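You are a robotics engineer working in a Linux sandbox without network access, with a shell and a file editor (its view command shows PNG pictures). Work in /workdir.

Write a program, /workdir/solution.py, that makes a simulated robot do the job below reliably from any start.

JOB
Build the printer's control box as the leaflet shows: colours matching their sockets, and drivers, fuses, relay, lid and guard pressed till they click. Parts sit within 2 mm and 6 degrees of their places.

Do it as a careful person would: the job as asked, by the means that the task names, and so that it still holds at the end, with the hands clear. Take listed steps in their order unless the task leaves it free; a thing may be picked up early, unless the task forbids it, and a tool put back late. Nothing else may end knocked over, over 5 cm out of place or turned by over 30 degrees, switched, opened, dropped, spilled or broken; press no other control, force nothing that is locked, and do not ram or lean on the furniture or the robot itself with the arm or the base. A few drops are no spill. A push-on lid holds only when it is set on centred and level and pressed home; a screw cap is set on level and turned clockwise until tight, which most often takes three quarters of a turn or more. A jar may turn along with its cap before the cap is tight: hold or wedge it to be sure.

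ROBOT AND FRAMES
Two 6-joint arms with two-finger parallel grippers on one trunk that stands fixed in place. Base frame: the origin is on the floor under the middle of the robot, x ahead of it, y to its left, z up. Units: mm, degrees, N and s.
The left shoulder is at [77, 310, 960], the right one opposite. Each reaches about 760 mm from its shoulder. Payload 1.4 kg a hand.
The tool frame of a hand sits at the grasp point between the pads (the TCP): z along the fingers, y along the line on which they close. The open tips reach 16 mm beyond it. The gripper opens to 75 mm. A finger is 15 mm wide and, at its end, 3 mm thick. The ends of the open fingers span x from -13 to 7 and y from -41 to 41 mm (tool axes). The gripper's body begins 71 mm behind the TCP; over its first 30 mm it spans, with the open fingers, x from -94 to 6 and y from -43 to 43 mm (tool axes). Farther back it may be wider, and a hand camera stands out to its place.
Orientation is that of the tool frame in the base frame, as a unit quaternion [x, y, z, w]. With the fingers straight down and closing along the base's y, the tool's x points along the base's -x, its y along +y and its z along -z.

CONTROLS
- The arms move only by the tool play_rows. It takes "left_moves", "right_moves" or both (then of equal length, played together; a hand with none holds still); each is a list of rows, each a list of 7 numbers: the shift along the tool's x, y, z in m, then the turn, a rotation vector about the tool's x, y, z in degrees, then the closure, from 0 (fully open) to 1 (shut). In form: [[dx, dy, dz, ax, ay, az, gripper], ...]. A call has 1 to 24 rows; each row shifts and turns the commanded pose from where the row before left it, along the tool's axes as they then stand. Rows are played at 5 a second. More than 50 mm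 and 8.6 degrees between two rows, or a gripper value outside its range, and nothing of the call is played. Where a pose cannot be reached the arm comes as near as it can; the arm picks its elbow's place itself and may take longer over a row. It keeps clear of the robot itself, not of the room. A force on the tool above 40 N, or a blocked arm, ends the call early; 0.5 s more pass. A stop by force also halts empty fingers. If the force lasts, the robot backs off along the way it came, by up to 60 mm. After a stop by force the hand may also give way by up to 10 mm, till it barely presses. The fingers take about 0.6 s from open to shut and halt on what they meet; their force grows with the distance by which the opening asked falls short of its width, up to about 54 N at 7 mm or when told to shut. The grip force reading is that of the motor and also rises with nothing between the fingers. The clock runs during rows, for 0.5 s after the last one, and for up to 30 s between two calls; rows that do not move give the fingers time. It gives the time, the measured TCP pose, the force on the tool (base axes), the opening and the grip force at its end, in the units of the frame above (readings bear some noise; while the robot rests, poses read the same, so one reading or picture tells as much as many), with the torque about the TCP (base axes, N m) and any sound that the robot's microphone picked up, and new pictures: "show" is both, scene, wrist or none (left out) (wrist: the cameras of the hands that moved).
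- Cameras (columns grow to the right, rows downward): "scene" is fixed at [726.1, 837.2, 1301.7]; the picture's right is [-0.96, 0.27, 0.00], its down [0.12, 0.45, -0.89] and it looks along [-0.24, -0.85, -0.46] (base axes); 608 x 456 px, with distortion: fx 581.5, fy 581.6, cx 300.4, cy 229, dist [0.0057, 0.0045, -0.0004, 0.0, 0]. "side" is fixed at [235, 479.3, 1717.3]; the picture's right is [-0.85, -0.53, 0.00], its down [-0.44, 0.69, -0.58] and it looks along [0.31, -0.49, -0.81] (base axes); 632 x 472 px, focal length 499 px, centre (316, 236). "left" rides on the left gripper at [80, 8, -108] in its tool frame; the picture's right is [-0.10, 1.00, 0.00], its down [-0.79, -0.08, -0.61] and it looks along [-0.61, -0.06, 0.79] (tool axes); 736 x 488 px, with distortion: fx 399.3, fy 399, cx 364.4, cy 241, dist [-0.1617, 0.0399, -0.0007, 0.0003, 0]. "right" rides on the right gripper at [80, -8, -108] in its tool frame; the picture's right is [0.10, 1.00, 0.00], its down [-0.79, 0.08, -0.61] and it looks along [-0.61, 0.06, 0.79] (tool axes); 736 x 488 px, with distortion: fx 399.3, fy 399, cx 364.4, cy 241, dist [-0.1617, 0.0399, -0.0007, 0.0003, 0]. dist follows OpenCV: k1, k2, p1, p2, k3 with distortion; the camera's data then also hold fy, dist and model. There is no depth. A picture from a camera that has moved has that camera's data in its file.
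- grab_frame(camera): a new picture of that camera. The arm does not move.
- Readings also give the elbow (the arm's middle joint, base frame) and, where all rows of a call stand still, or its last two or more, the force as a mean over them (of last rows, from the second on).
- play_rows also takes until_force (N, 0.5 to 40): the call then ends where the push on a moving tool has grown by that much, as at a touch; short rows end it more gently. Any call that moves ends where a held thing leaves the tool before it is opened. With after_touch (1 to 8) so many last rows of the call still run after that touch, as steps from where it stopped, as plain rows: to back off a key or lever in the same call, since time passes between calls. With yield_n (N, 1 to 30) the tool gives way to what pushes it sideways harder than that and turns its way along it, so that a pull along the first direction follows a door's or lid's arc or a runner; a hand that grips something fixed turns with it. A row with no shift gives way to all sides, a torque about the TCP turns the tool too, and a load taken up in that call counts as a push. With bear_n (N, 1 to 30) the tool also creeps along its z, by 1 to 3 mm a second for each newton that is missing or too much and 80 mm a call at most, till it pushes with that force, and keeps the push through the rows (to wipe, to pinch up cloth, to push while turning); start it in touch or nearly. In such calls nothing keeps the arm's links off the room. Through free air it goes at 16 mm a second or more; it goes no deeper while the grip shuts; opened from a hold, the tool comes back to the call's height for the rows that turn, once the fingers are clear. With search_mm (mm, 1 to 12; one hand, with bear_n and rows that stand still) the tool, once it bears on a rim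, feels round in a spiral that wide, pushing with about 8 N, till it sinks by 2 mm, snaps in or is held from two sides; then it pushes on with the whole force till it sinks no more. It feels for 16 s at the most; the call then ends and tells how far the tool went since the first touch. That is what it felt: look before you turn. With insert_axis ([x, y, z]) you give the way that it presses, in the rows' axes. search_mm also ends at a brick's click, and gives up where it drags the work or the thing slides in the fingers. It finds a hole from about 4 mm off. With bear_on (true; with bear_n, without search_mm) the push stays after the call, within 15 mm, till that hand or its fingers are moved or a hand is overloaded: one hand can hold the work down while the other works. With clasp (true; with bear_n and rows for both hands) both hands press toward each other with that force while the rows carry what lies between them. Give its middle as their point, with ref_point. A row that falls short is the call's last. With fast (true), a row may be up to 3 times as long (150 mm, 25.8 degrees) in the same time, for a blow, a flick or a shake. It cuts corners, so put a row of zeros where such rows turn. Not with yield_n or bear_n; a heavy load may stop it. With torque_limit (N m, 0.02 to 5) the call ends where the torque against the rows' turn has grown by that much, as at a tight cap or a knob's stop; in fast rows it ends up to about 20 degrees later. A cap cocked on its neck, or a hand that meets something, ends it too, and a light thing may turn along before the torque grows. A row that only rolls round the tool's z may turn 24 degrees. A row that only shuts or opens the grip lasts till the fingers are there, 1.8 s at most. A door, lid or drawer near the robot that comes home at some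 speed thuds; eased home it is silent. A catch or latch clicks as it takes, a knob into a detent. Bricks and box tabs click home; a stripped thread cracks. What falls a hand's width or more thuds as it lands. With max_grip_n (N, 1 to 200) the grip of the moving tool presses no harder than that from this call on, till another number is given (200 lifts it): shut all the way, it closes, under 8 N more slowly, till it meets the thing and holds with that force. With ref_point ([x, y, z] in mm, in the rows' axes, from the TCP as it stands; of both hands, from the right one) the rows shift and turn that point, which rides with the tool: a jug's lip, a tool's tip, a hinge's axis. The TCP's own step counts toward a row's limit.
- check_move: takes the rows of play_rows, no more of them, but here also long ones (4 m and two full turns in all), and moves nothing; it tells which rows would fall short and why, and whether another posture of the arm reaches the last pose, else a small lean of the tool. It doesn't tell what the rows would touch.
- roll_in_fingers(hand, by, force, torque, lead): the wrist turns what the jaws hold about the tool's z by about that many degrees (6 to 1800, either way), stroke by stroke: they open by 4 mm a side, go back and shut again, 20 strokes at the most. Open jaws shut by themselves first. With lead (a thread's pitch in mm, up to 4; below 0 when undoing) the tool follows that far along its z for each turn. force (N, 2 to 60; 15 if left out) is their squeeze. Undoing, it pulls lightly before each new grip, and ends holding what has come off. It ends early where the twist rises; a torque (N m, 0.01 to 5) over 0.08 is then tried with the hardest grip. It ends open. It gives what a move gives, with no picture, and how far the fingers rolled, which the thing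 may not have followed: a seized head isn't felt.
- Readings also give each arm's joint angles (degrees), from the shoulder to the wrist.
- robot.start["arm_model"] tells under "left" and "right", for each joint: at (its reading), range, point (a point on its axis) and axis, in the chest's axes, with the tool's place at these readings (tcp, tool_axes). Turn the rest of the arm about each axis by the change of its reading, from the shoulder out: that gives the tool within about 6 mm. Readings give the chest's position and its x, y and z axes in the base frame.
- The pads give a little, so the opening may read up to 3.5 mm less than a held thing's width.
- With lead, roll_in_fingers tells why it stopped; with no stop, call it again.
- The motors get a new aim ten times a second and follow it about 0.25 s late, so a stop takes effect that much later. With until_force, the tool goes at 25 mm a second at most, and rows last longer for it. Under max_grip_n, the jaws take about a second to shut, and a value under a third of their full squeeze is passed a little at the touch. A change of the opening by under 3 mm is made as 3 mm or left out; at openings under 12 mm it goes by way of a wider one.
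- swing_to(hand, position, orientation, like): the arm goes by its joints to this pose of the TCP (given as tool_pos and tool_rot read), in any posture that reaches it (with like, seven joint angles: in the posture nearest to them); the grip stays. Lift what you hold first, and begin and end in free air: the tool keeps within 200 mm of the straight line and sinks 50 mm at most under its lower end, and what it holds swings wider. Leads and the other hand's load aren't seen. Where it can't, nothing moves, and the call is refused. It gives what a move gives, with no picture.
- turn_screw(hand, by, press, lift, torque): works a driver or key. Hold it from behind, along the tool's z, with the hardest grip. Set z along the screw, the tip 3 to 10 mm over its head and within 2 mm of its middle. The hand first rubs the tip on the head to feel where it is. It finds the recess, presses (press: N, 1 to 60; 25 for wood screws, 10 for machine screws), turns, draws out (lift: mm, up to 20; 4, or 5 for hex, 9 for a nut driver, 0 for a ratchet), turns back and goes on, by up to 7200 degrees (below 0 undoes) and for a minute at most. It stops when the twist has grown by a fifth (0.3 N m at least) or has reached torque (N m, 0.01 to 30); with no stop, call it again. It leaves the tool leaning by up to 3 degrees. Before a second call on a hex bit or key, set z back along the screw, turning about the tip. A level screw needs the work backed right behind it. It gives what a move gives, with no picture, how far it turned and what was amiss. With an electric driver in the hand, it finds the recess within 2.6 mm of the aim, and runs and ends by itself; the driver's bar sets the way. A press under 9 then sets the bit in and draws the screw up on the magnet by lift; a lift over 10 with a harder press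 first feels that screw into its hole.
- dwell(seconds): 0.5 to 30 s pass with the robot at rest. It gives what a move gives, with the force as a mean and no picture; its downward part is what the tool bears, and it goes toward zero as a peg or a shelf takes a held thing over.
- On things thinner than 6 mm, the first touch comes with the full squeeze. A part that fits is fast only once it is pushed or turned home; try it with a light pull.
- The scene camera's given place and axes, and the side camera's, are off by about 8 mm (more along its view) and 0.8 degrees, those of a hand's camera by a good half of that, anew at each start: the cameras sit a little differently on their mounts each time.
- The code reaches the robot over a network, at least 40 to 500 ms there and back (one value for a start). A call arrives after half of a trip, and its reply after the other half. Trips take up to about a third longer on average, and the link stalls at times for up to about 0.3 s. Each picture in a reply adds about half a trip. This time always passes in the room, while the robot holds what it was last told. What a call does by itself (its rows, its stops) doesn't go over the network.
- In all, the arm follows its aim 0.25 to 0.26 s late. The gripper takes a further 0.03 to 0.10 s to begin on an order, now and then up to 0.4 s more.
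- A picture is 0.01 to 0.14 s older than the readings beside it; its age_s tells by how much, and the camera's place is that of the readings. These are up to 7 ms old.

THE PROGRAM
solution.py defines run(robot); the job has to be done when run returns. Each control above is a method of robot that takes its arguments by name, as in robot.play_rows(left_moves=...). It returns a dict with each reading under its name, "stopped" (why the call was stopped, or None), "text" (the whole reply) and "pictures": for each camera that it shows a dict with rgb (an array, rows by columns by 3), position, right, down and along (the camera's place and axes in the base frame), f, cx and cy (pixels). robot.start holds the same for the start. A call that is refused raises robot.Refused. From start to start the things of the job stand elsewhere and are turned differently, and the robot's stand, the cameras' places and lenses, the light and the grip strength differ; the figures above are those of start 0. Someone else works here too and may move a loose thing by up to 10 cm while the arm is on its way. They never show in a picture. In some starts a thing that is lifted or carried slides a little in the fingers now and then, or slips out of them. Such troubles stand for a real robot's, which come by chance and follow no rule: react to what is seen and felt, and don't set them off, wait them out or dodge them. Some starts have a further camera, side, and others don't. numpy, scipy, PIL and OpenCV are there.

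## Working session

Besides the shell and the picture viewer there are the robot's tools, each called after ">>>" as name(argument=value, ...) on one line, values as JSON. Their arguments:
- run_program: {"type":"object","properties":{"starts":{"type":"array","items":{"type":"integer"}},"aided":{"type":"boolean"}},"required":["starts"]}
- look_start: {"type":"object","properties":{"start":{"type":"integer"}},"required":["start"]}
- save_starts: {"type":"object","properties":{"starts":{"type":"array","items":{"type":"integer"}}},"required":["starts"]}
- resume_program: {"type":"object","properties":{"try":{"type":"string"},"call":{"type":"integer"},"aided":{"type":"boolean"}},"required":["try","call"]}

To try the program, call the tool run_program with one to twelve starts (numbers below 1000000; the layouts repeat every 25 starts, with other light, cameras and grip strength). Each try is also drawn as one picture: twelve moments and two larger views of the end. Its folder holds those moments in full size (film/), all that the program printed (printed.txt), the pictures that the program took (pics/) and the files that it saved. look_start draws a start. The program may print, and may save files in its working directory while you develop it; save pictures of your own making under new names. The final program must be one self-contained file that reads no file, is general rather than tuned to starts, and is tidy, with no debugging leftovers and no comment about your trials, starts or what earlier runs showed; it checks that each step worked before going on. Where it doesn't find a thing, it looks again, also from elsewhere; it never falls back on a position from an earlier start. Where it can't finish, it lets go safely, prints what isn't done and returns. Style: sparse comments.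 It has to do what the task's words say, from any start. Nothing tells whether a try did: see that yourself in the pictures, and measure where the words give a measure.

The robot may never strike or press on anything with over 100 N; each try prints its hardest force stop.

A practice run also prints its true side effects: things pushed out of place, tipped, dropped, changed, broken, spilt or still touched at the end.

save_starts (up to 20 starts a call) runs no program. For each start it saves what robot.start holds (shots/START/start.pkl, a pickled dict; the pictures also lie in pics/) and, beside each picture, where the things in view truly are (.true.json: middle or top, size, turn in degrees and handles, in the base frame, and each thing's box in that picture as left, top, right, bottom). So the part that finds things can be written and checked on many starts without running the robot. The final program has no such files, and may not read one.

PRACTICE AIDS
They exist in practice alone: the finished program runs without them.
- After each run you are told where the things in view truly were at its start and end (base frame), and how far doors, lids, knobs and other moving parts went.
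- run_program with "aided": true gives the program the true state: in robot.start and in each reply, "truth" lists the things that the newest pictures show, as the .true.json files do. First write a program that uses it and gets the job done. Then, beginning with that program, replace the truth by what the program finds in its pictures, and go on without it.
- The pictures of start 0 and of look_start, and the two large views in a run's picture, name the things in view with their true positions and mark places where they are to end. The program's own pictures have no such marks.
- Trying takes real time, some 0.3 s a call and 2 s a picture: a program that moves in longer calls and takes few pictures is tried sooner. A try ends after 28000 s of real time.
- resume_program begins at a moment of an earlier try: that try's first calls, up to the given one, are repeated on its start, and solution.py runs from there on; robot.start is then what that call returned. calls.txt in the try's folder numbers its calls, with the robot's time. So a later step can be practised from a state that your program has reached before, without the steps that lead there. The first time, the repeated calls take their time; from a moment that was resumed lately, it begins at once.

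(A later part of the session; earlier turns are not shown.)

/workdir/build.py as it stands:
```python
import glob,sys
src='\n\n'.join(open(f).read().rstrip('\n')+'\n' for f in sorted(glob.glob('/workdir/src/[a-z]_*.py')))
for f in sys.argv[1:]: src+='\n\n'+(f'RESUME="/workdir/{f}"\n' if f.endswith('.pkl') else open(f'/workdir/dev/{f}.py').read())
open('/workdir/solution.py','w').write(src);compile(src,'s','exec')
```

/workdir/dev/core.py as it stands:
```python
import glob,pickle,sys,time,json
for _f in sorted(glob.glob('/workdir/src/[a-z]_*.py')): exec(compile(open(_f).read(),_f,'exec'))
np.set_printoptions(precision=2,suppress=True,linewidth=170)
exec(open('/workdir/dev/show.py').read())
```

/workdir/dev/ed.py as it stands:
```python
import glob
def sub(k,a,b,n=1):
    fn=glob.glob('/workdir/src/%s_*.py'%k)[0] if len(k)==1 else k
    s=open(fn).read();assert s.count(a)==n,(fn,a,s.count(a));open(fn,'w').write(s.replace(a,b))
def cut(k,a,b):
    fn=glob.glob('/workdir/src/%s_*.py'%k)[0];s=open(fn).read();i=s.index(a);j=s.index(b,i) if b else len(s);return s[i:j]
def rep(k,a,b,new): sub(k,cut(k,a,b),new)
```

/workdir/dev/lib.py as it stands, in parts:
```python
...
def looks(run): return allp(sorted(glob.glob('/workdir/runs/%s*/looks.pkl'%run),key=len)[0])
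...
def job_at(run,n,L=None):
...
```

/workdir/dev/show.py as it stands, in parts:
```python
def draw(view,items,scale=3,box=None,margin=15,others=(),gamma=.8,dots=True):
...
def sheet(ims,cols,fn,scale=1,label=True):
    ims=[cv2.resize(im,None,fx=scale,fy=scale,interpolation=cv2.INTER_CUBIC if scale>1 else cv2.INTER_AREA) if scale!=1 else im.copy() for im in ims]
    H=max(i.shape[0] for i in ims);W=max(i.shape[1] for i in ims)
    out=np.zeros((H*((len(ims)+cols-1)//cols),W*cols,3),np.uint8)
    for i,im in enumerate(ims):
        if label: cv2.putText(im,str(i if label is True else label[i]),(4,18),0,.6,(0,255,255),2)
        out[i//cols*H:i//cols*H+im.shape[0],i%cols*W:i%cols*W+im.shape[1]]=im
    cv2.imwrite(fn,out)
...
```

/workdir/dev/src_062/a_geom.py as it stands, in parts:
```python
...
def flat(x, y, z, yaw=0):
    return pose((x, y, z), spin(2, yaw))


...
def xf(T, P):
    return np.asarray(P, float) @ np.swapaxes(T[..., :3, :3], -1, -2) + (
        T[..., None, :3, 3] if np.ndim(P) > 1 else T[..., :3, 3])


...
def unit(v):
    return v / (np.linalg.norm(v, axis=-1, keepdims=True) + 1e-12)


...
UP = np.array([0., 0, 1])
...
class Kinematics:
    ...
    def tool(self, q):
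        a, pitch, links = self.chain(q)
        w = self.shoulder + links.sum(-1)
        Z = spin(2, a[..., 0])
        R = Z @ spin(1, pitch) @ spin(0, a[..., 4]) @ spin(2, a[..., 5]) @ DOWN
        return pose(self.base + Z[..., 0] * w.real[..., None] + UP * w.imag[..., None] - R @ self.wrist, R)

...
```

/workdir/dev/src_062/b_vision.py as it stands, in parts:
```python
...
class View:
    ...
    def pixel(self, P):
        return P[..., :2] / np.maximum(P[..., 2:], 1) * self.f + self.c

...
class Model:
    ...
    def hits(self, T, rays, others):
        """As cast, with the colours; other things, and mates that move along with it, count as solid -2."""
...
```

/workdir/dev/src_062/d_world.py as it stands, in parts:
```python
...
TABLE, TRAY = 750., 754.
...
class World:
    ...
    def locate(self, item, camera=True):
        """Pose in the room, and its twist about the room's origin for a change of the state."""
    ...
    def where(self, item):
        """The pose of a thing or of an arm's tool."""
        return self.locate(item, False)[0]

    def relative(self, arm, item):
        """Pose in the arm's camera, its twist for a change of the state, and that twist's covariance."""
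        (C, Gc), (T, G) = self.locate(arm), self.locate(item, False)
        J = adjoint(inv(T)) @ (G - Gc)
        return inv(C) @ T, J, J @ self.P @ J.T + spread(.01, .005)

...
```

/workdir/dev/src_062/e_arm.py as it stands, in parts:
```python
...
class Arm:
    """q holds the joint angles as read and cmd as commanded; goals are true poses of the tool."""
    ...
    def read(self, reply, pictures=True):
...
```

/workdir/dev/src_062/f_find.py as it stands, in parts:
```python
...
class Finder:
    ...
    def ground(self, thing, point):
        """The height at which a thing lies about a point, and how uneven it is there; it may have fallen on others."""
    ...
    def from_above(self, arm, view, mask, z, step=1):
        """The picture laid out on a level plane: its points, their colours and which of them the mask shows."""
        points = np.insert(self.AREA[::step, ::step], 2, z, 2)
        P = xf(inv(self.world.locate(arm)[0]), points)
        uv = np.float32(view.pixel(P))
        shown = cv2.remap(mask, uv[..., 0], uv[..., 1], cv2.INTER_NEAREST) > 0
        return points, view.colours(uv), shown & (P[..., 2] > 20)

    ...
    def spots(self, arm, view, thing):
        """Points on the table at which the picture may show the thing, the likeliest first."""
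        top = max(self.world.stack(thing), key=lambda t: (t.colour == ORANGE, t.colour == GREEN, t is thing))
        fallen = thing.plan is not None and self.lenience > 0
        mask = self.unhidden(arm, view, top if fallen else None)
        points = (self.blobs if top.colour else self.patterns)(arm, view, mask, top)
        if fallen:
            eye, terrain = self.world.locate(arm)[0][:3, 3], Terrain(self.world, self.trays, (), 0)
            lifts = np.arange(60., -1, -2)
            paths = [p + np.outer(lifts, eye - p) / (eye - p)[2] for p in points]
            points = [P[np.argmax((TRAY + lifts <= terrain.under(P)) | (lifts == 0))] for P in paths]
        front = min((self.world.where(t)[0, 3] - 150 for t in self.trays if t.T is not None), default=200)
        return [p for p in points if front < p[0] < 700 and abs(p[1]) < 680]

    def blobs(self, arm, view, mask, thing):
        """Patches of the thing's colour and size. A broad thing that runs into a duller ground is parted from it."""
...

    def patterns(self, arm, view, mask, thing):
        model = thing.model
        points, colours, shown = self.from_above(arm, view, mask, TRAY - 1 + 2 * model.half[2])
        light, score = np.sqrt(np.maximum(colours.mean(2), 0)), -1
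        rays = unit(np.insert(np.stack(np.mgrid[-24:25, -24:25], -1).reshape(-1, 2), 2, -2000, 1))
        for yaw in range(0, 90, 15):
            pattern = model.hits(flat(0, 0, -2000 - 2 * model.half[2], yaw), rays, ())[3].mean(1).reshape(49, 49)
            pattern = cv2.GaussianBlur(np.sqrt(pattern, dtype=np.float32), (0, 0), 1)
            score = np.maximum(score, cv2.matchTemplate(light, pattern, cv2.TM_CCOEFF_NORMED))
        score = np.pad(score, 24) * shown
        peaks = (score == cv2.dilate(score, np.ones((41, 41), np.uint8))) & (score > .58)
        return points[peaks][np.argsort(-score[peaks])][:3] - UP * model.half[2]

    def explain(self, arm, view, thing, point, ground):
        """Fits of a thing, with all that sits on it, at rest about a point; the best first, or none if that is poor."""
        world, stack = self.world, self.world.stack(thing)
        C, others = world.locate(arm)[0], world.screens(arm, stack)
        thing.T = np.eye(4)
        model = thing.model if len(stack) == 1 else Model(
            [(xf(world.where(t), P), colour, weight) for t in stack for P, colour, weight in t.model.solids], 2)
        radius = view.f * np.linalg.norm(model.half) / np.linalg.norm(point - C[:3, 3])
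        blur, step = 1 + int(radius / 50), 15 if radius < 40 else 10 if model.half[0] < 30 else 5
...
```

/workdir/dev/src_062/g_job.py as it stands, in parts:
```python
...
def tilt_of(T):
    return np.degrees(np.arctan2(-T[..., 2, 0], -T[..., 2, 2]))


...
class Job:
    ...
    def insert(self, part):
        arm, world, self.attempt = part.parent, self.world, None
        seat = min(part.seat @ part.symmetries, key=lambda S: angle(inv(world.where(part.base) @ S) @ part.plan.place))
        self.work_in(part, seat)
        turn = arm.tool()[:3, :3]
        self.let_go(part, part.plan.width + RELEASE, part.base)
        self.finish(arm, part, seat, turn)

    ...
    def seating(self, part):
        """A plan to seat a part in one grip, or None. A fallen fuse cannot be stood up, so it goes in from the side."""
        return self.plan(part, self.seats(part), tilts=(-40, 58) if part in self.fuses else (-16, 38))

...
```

```bash
cd /workdir; cp dev/final_b.py solution.py; mkdir -p dev/src_062; cp src/*.py dev/src_062/; grep -H "left the tool" runs/*/printed.txt | sed 's/runs.//; s/.printed.txt//; s/: the .* arm was.*//' | cut -c1-90; grep -h "test drop" runs/062*/printed.txt | wc -l; for r in 062_start88 058_start62; do echo == $r; grep -A45 "DROPPED fan\|TROUBLE.*fan\|left the tool" runs/$r/log.txt | cut -c1-130 | head -60; done
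```

```text
028_start11:Again with the board
028_start16:Again with the fan
028_start16:Again with the guard
029_start4:Again with the driver 4
030_start21:Again with the fan
048_start113:Again with the board
053_start201:Again with the board
054_start213:Again with the board
054_start219:Again with the board
054_start220:Again with the guard
058_start62:Again with the board
058_start62:Again with the fan
059_start230:Again with the lid
062_start82:Again with the lid
59
== 062_start88
 593.7 DROPPED fan [397.  -6. 848.] 0.0
 593.7 TROUBLE test drop
 600.0   look080 r 
 613.4   look081 l 
 617.3   look082 l 
 621.2   look083 l 
 633.4   look084 r 
 637.6   look085 r 
 647.5   look086 l 
 653.2   look087 l 
 658.2   look088 l 
 667.1   look089 r 
 676.5   look090 l 
 685.9   look091 r 
 694.6   look092 l 
 704.0   look093 r 
 708.2   look094 r 
 715.8   look095 r 
 730.4   look096 l 
 737.5   look097 l 
 750.7   look098 r 
 765.5   look099 l 
 769.2   look100 l 
 782.5   look101 r 
 786.4   look102 r 
 796.4   look103 l 
 800.2   look104 l 
 810.2   look105 r 
 820.6   look106 l 
 830.4   look107 r 
 839.6   look108 l 
 849.2   look109 r 
 853.3   look110 r 
 861.9   look111 r 
 866.9   look112 r 
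 882.0   look113 l 
 885.9   look114 l 
 889.9   look115 l 
 901.3   look116 r 
 906.0   look117 r 
 906.0   ident fan [ 420. -420.  772.] None   cpu 0.6
 910.1   look118 r 
 910.1   ident fan [ 420. -422.  772.] None   cpu 0.3
 917.4   look119 r 
 922.6   look120 r 
 933.6   look121 l 
== 058_start62
 268.3    >> ['stopped in row 8 (left hand): the held thing left the tool; the commanded pose is now the measured one']
 269.3 TROUBLE the left arm was stopped: stopped in row 8 (left hand): the held thing left the tool; the commanded pose is now the
 276.2   look033 l 
 279.8   look034 l 
 279.8   ident board [387. 210. 765.] lead 342  yaw -97 up [-0. -0.  1.] cpu 2.2
 279.8 SEARCHED 7s cpu 3
 279.8 PLAN board left w 13 tilt 6 6 [ 20.  31. 112.  35.  85. -74.] [ 46.  40.  94.  41.  86. -48.] to [355.  32. 761.] yaw -98 u
 288.2   look035 l board 0.72,s0 n792
 291.6   look036 l board 0.69,s6 n785
 295.0   look037 l board 0.64,s1 n703
 300.5   creep True 3
 305.4   look038 l board 0.62,s0 n697
 305.4  took board 12.3 [-0.32  0.01  0.16 -0.    0.02  0.02]
 309.9   look039 l board 0.56,s0 n697
 309.9       + case 0.59,s7 n324
 313.7   look040 l board 0.55,s2/0.56,s0 n697
 313.7       + case 0.65,s3 n158
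 316.9   look041 l board 0.55,s0/0.55,s0 n695
 316.9       + case 0.67,s2 n265
 327.7   creep True 6
 328.6   look042 l board 0.57,s0 n696
 328.6       + case 0.74,s1 n235
 334.0   creep True 3
 334.9   look043 l board 0.56,s0/0.56,s0 n695
 334.9       + case 0.73,s1 n251
 334.9  lined board [0. 0.] [ 1.75  2.03 10.58  0.3  -0.12 -0.06]
 337.4   sink [0.25 0.08 5.29] [-0.45  0.69  0.84]
 339.1   press 1.5 3.01 [ 0.24 -0.85] [ 0.25 -0.1   0.92]
 340.8   press 2.5 0.73 [-0.02 -1.15] [0.24 0.   3.64]
 346.9   look044 l case 0.78,s2 n262; board 0.59,s1 n774
 346.9 HOME board [-0.29 -0.36  0.5  -0.45 -0.2  -0.07]
 346.9 PLAN lid right w 52 tilt 6 6 [ 14.  32. 104.  35.  91.  13.] [47. 47. 74. 51. 95. 55.] to [355.  32. 766.] yaw 82 up 1.00 c
 360.0   look045 r lid 0.84,s2 n389
 363.3   look046 r lid 0.83,s5 n366
 366.6   look047 r lid 0.75,s3 n354
 372.0   creep True 3
 376.7   look048 r lid 0.72,s1 n345
 376.7  took lid 51.6 [-0.19 -0.53 -0.34 -0.24  0.26  0.06]
 381.0   look049 r lid 0.68,s1 n345
 381.0       + case 0.77,s13 n240
 381.0       + board 0.59,s4 n398
 384.6   look050 r lid 0.67,s0 n345
 384.6       + case 0.80,s2 n137
 387.3   look051 r lid 0.69,s0 n345
 387.3       + case 0.79,s1 n99
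 391.7   creep True 2
 392.6   look052 r lid 0.68,s0 n345
--
 438.7    >> ['stopped in row 16 (right hand): the held thing left the tool; the commanded pose is now the measured one']
 439.7 TROUBLE the right arm was stopped: stopped in row 16 (right hand): the held thing left the tool; the commanded pose is now 
 454.8   look059 l 
 457.9   look060 l 
 461.5   look061 l 
 465.4   look062 l 
 470.6   look063 l 
 475.9   look064 l 
 487.5   look065 r 
 492.2   look066 r 
 502.8   look067 l 
 507.3   look068 l 
```

```bash
cd /workdir; cat > dev/t65.py <<'EOF'
exec(open('/workdir/dev/lib.py').read())
ims=[]
for run,ns in (('062_start88',(80,81,84,85,99,100)),('058_start62',(59,60,61,62,65,66))):
    L=looks(run)
    for n in ns:
        j,a,v=job_at(run,n,L);w=j.world;T=w.relative(a,j.lid)[0];uv=v.pixel(xf(T,(0,0,40)))
        im=draw(v,[(j.lid.model,T)],2,np.r_[uv-90,uv+90].clip(0,[860,550,860,550])+[0,0,1,1],dots=False);ims.append(im)
sheet(ims,4,'/workdir/v/a.png')
EOF
rm -f v/a.png; python dev/t65.py
```

```text
(no output)
```

View /workdir/v/a.png

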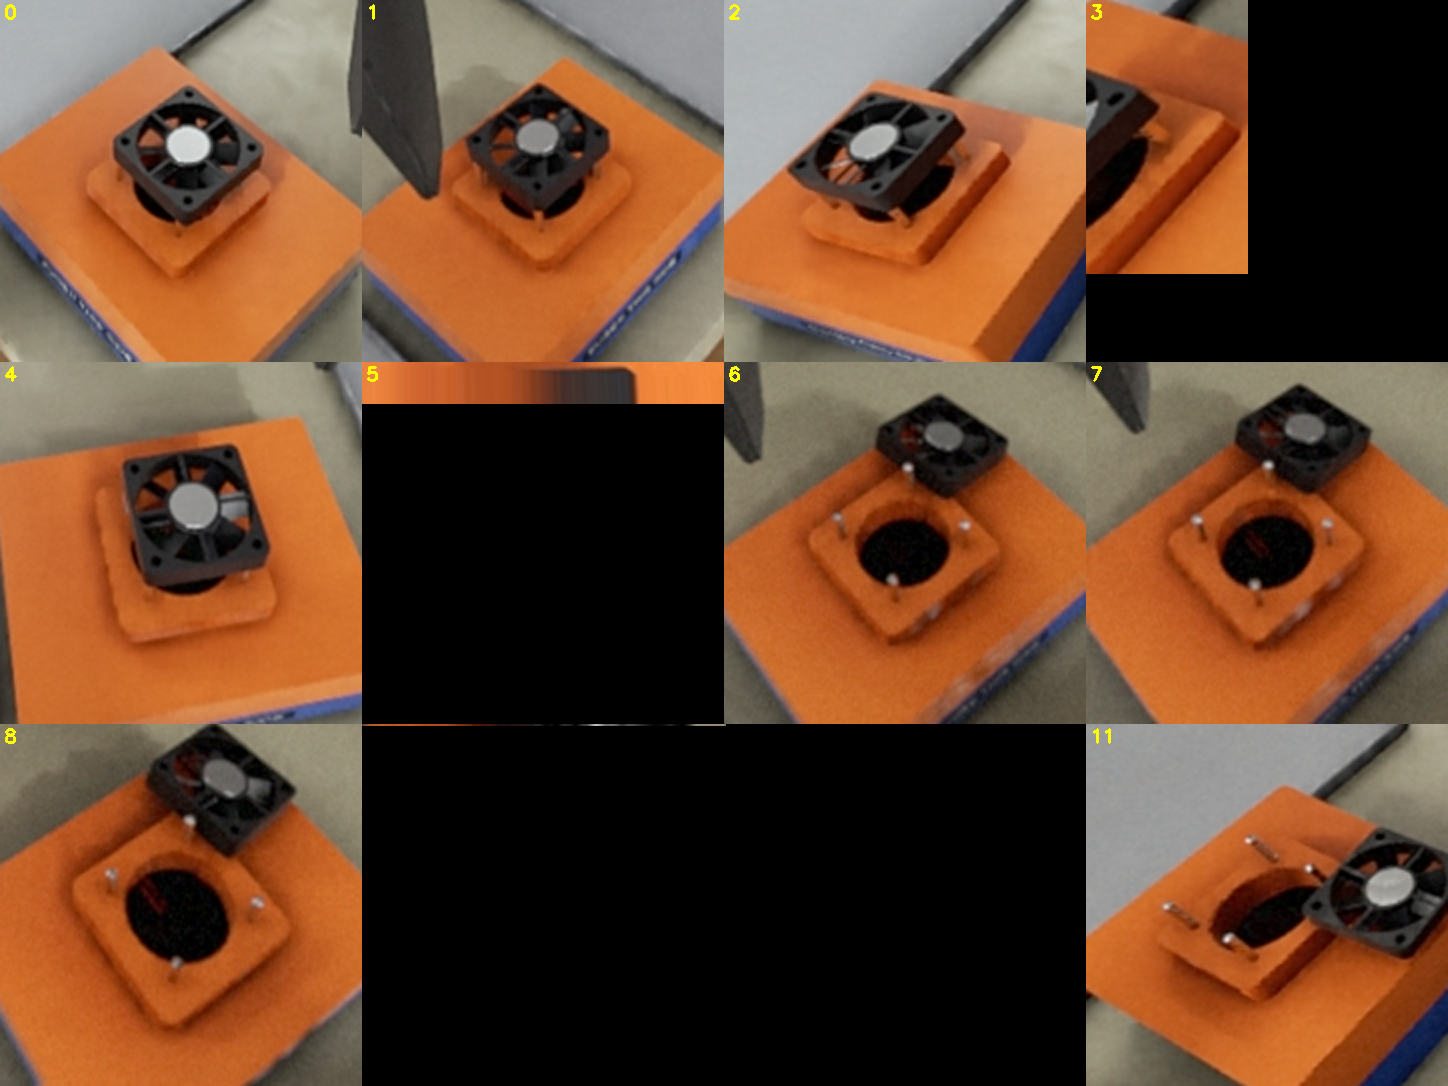

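```bash
cd /workdir; python - <<'EOF'
exec(open('dev/ed.py').read())
sub('f','''        points = (self.blobs if top.colour else self.patterns)(arm, view, mask, top)
''','''        points = self.blobs(arm, view, mask, top) if top.colour else self.patterns(arm, view, mask, top, fallen)
''')
sub('f','lifts = np.arange(60., -1, -2)','lifts = np.arange(70., -1, -2)')
rep('f','    def patterns(','    def explain(','''    def patterns(self, arm, view, mask, thing, fallen):
        """Matches of the thing's top; one that has fallen onto others looks larger."""
        model = thing.model
        points, colours, shown = self.from_above(arm, view, mask, TRAY - 1 + 2 * model.half[2])
        light, score = np.sqrt(np.maximum(colours.mean(2), 0)), 0
        for n, yaw in itertools.product((24, 28, 32, 36) if fallen else (24,), range(0, 90, 15)):
            rays = unit(np.insert(np.mgrid[-n:n + 1, -n:n + 1].reshape(2, -1).T * 24 / n, 2, -2000, 1))
            pattern = model.hits(flat(0, 0, -2000 - 2 * model.half[2], yaw), rays, ())[3].mean(1).reshape(2 * n + 1, -1)
            pattern = cv2.GaussianBlur(np.sqrt(pattern, dtype=np.float32), (0, 0), 1)
            score = np.maximum(score, shown * np.pad(cv2.matchTemplate(light, pattern, cv2.TM_CCOEFF_NORMED), n))
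        peaks = (score == cv2.dilate(score, np.ones((41, 41), np.uint8))) & (score > .58)
        return points[peaks][np.argsort(-score[peaks])][:3] - UP * model.half[2]

''')
EOF
cat > dev/t66.py <<'EOF'
exec(open('/workdir/dev/lib.py').read())
ims=[]
for run,ns in (('062_start88',(80,81,84,99)),('058_start62',(59,60,61,66))):
    L=looks(run)
    for n in ns:
        j,a,v=job_at(run,n,L);w=j.world;f=j.fan;f.plan=1;f.T=None;j.finder.lenience=.04
        t0=time.time();sp=j.finder.spots(a,v,f);print(run,n,'lid',w.where(j.lid)[:3,3].round(),np.round(sp).tolist(),'%.1f'%(time.time()-t0))
        for p in sp:
            if np.linalg.norm((p-w.where(j.lid)[:3,3])[:2])>90: continue
            g=j.finder.ground(f,p);f.least=0;fs=j.finder.explain(a,v,f,p,g)
            if fs:
                T=w.locate(a)[0]@fs[0].T;print('   ',np.round(g),'score %.2f n%d s%.0f'%(fs[0].score,fs[0].seen,fs[0].surprise),xf(T,f.model.centre).round(),T[2,:3])
                f.T=T;pl=j.seating(f);print('    plan',pl and (pl.arm.name,pl.opening,tilt_of(T@pl.grasp).round()));f.T=None
                uv=v.pixel(xf(fs[0].T,f.model.centre));ims.append(draw(v,[(f.model,fs[0].T)],2,np.r_[uv-90,uv+90].clip(0)))
sheet(ims,4,'/workdir/v/a.png')
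EOF
rm -f v/a.png; python dev/t66.py
```

```text
062_start88 80 lid [396.  -2. 766.] [[407.0, 4.0, 808.0]] 0.4
    [805.  26.] score 0.80 n197 s6 [397.  -4. 826.] [0. 0. 1.]
    plan ('right', np.int64(57), np.float64(6.0))
062_start88 81 lid [396.  -2. 766.] [[409.0, -13.0, 808.0]] 0.4
    [805.  10.] score 0.63 n187 s8 [399.  -5. 824.] [-0.01 -0.01  1.  ]
    plan ('left', np.int64(57), np.float64(6.0))
062_start88 84 lid [396.  -2. 766.] [[406.0, 17.0, 808.0], [421.0, -414.0, 772.0], [610.0, 318.0, 758.0]] 0.4
    [805.  26.] score 0.67 n180 s5 [398.  -3. 825.] [ 0.   -0.02  1.  ]
    plan ('left', np.int64(57), np.float64(6.0))
062_start88 99 lid [396.  -2. 766.] [[407.0, -9.0, 808.0], [600.0, 324.0, 758.0]] 0.4
    [805.  26.] score 0.68 n201 s4 [397.  -4. 826.] [ 0.01 -0.01  1.  ]
    plan ('left', np.int64(57), np.float64(6.0))
058_start62 59 lid [355.  31. 766.] [[379.0, -15.0, 798.0], [669.0, 45.0, 758.0]] 0.4
    [796.  72.] score 0.69 n172 s2 [376. -12. 805.] [-0.    0.3   0.95]
    plan ('right', np.int64(57), np.float64(11.0))
058_start62 60 lid [355.  31. 766.] [[379.0, -14.0, 798.0], [352.0, 34.0, 808.0]] 0.3
    [796.  72.] score 0.72 n177 s2 [376. -12. 805.] [-0.    0.3   0.95]
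    plan ('right', np.int64(57), np.float64(18.0))
    [805.  26.] score 0.29 n198 s0 [345.  41. 807.] [0.02 0.01 1.  ]
    plan None
058_start62 61 lid [355.  31. 766.] [[376.0, -14.0, 798.0], [354.0, 35.0, 808.0]] 0.4
    [796.  55.] score 0.66 n184 s2 [375. -11. 805.] [-0.01  0.29  0.96]
    plan ('right', np.int64(57), np.float64(11.0))
    [805.  26.] score 0.29 n180 s0 [348.  43. 810.] [ 0.   -0.08  1.  ]
    plan None
058_start62 66 lid [356.  31. 766.] [[560.0, 310.0, 758.0], [448.0, -421.0, 772.0], [376.0, -3.0, 798.0]] 0.4
    [796.  55.] score 0.77 n197 s2 [374. -11. 807.] [-0.    0.31  0.95]
    plan ('right', np.int64(57), np.float64(12.0))
```

```bash
cd /workdir; cat > dev/near.py <<'EOF'
# forced drops near the base
NEAR={}
def _plan_drops(job):
    if NEAR: return
    rng=np.random.default_rng(zlib.crc32(job.left.kin.q0.tobytes())+SEED)
    for t,n,r in ((job.board,1,(20,130)),(job.lid,1,(20,130)),(job.fan,2,(5,90)),(job.guard,2,(5,90))): NEAR[t.name]=list(rng.uniform(*r,n))
    for t in [job.case,*job.todo]: DROPS[t.name]=1e9
    LOG('NEAR',NEAR)
_play2=Arm.play
def play(self,commands,*a,**k):
    part=next((t for t in self.world.things if t.parent is self),None)
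    if part is not None and NEAR.get(part.name) and len(commands)>=6 and not part.face_down:
        P=self.kin.tool(np.array([self.cmd,*commands]))[:,:3,3];off=np.linalg.norm((P+(self.tool()-self.kin.tool(self.q))[:3,3]-self.world.where(part.base)[:3,3])[:,:2],axis=1)
        d=NEAR[part.name][0]
        if off[0]>d>off.min():
            i=max(1,int(np.argmax(off<d))-2);NEAR[part.name].pop(0);DROPPED.discard(part.name);CARRY[part.name]=0
            DROPS[part.name]=np.linalg.norm(np.diff(P[:i+1],axis=0),axis=1).sum()-.01
    return _play2(self,commands,*a,**k)
Arm.play=play
EOF
python build.py show hooks drop top near
```

```text
(no output)
```

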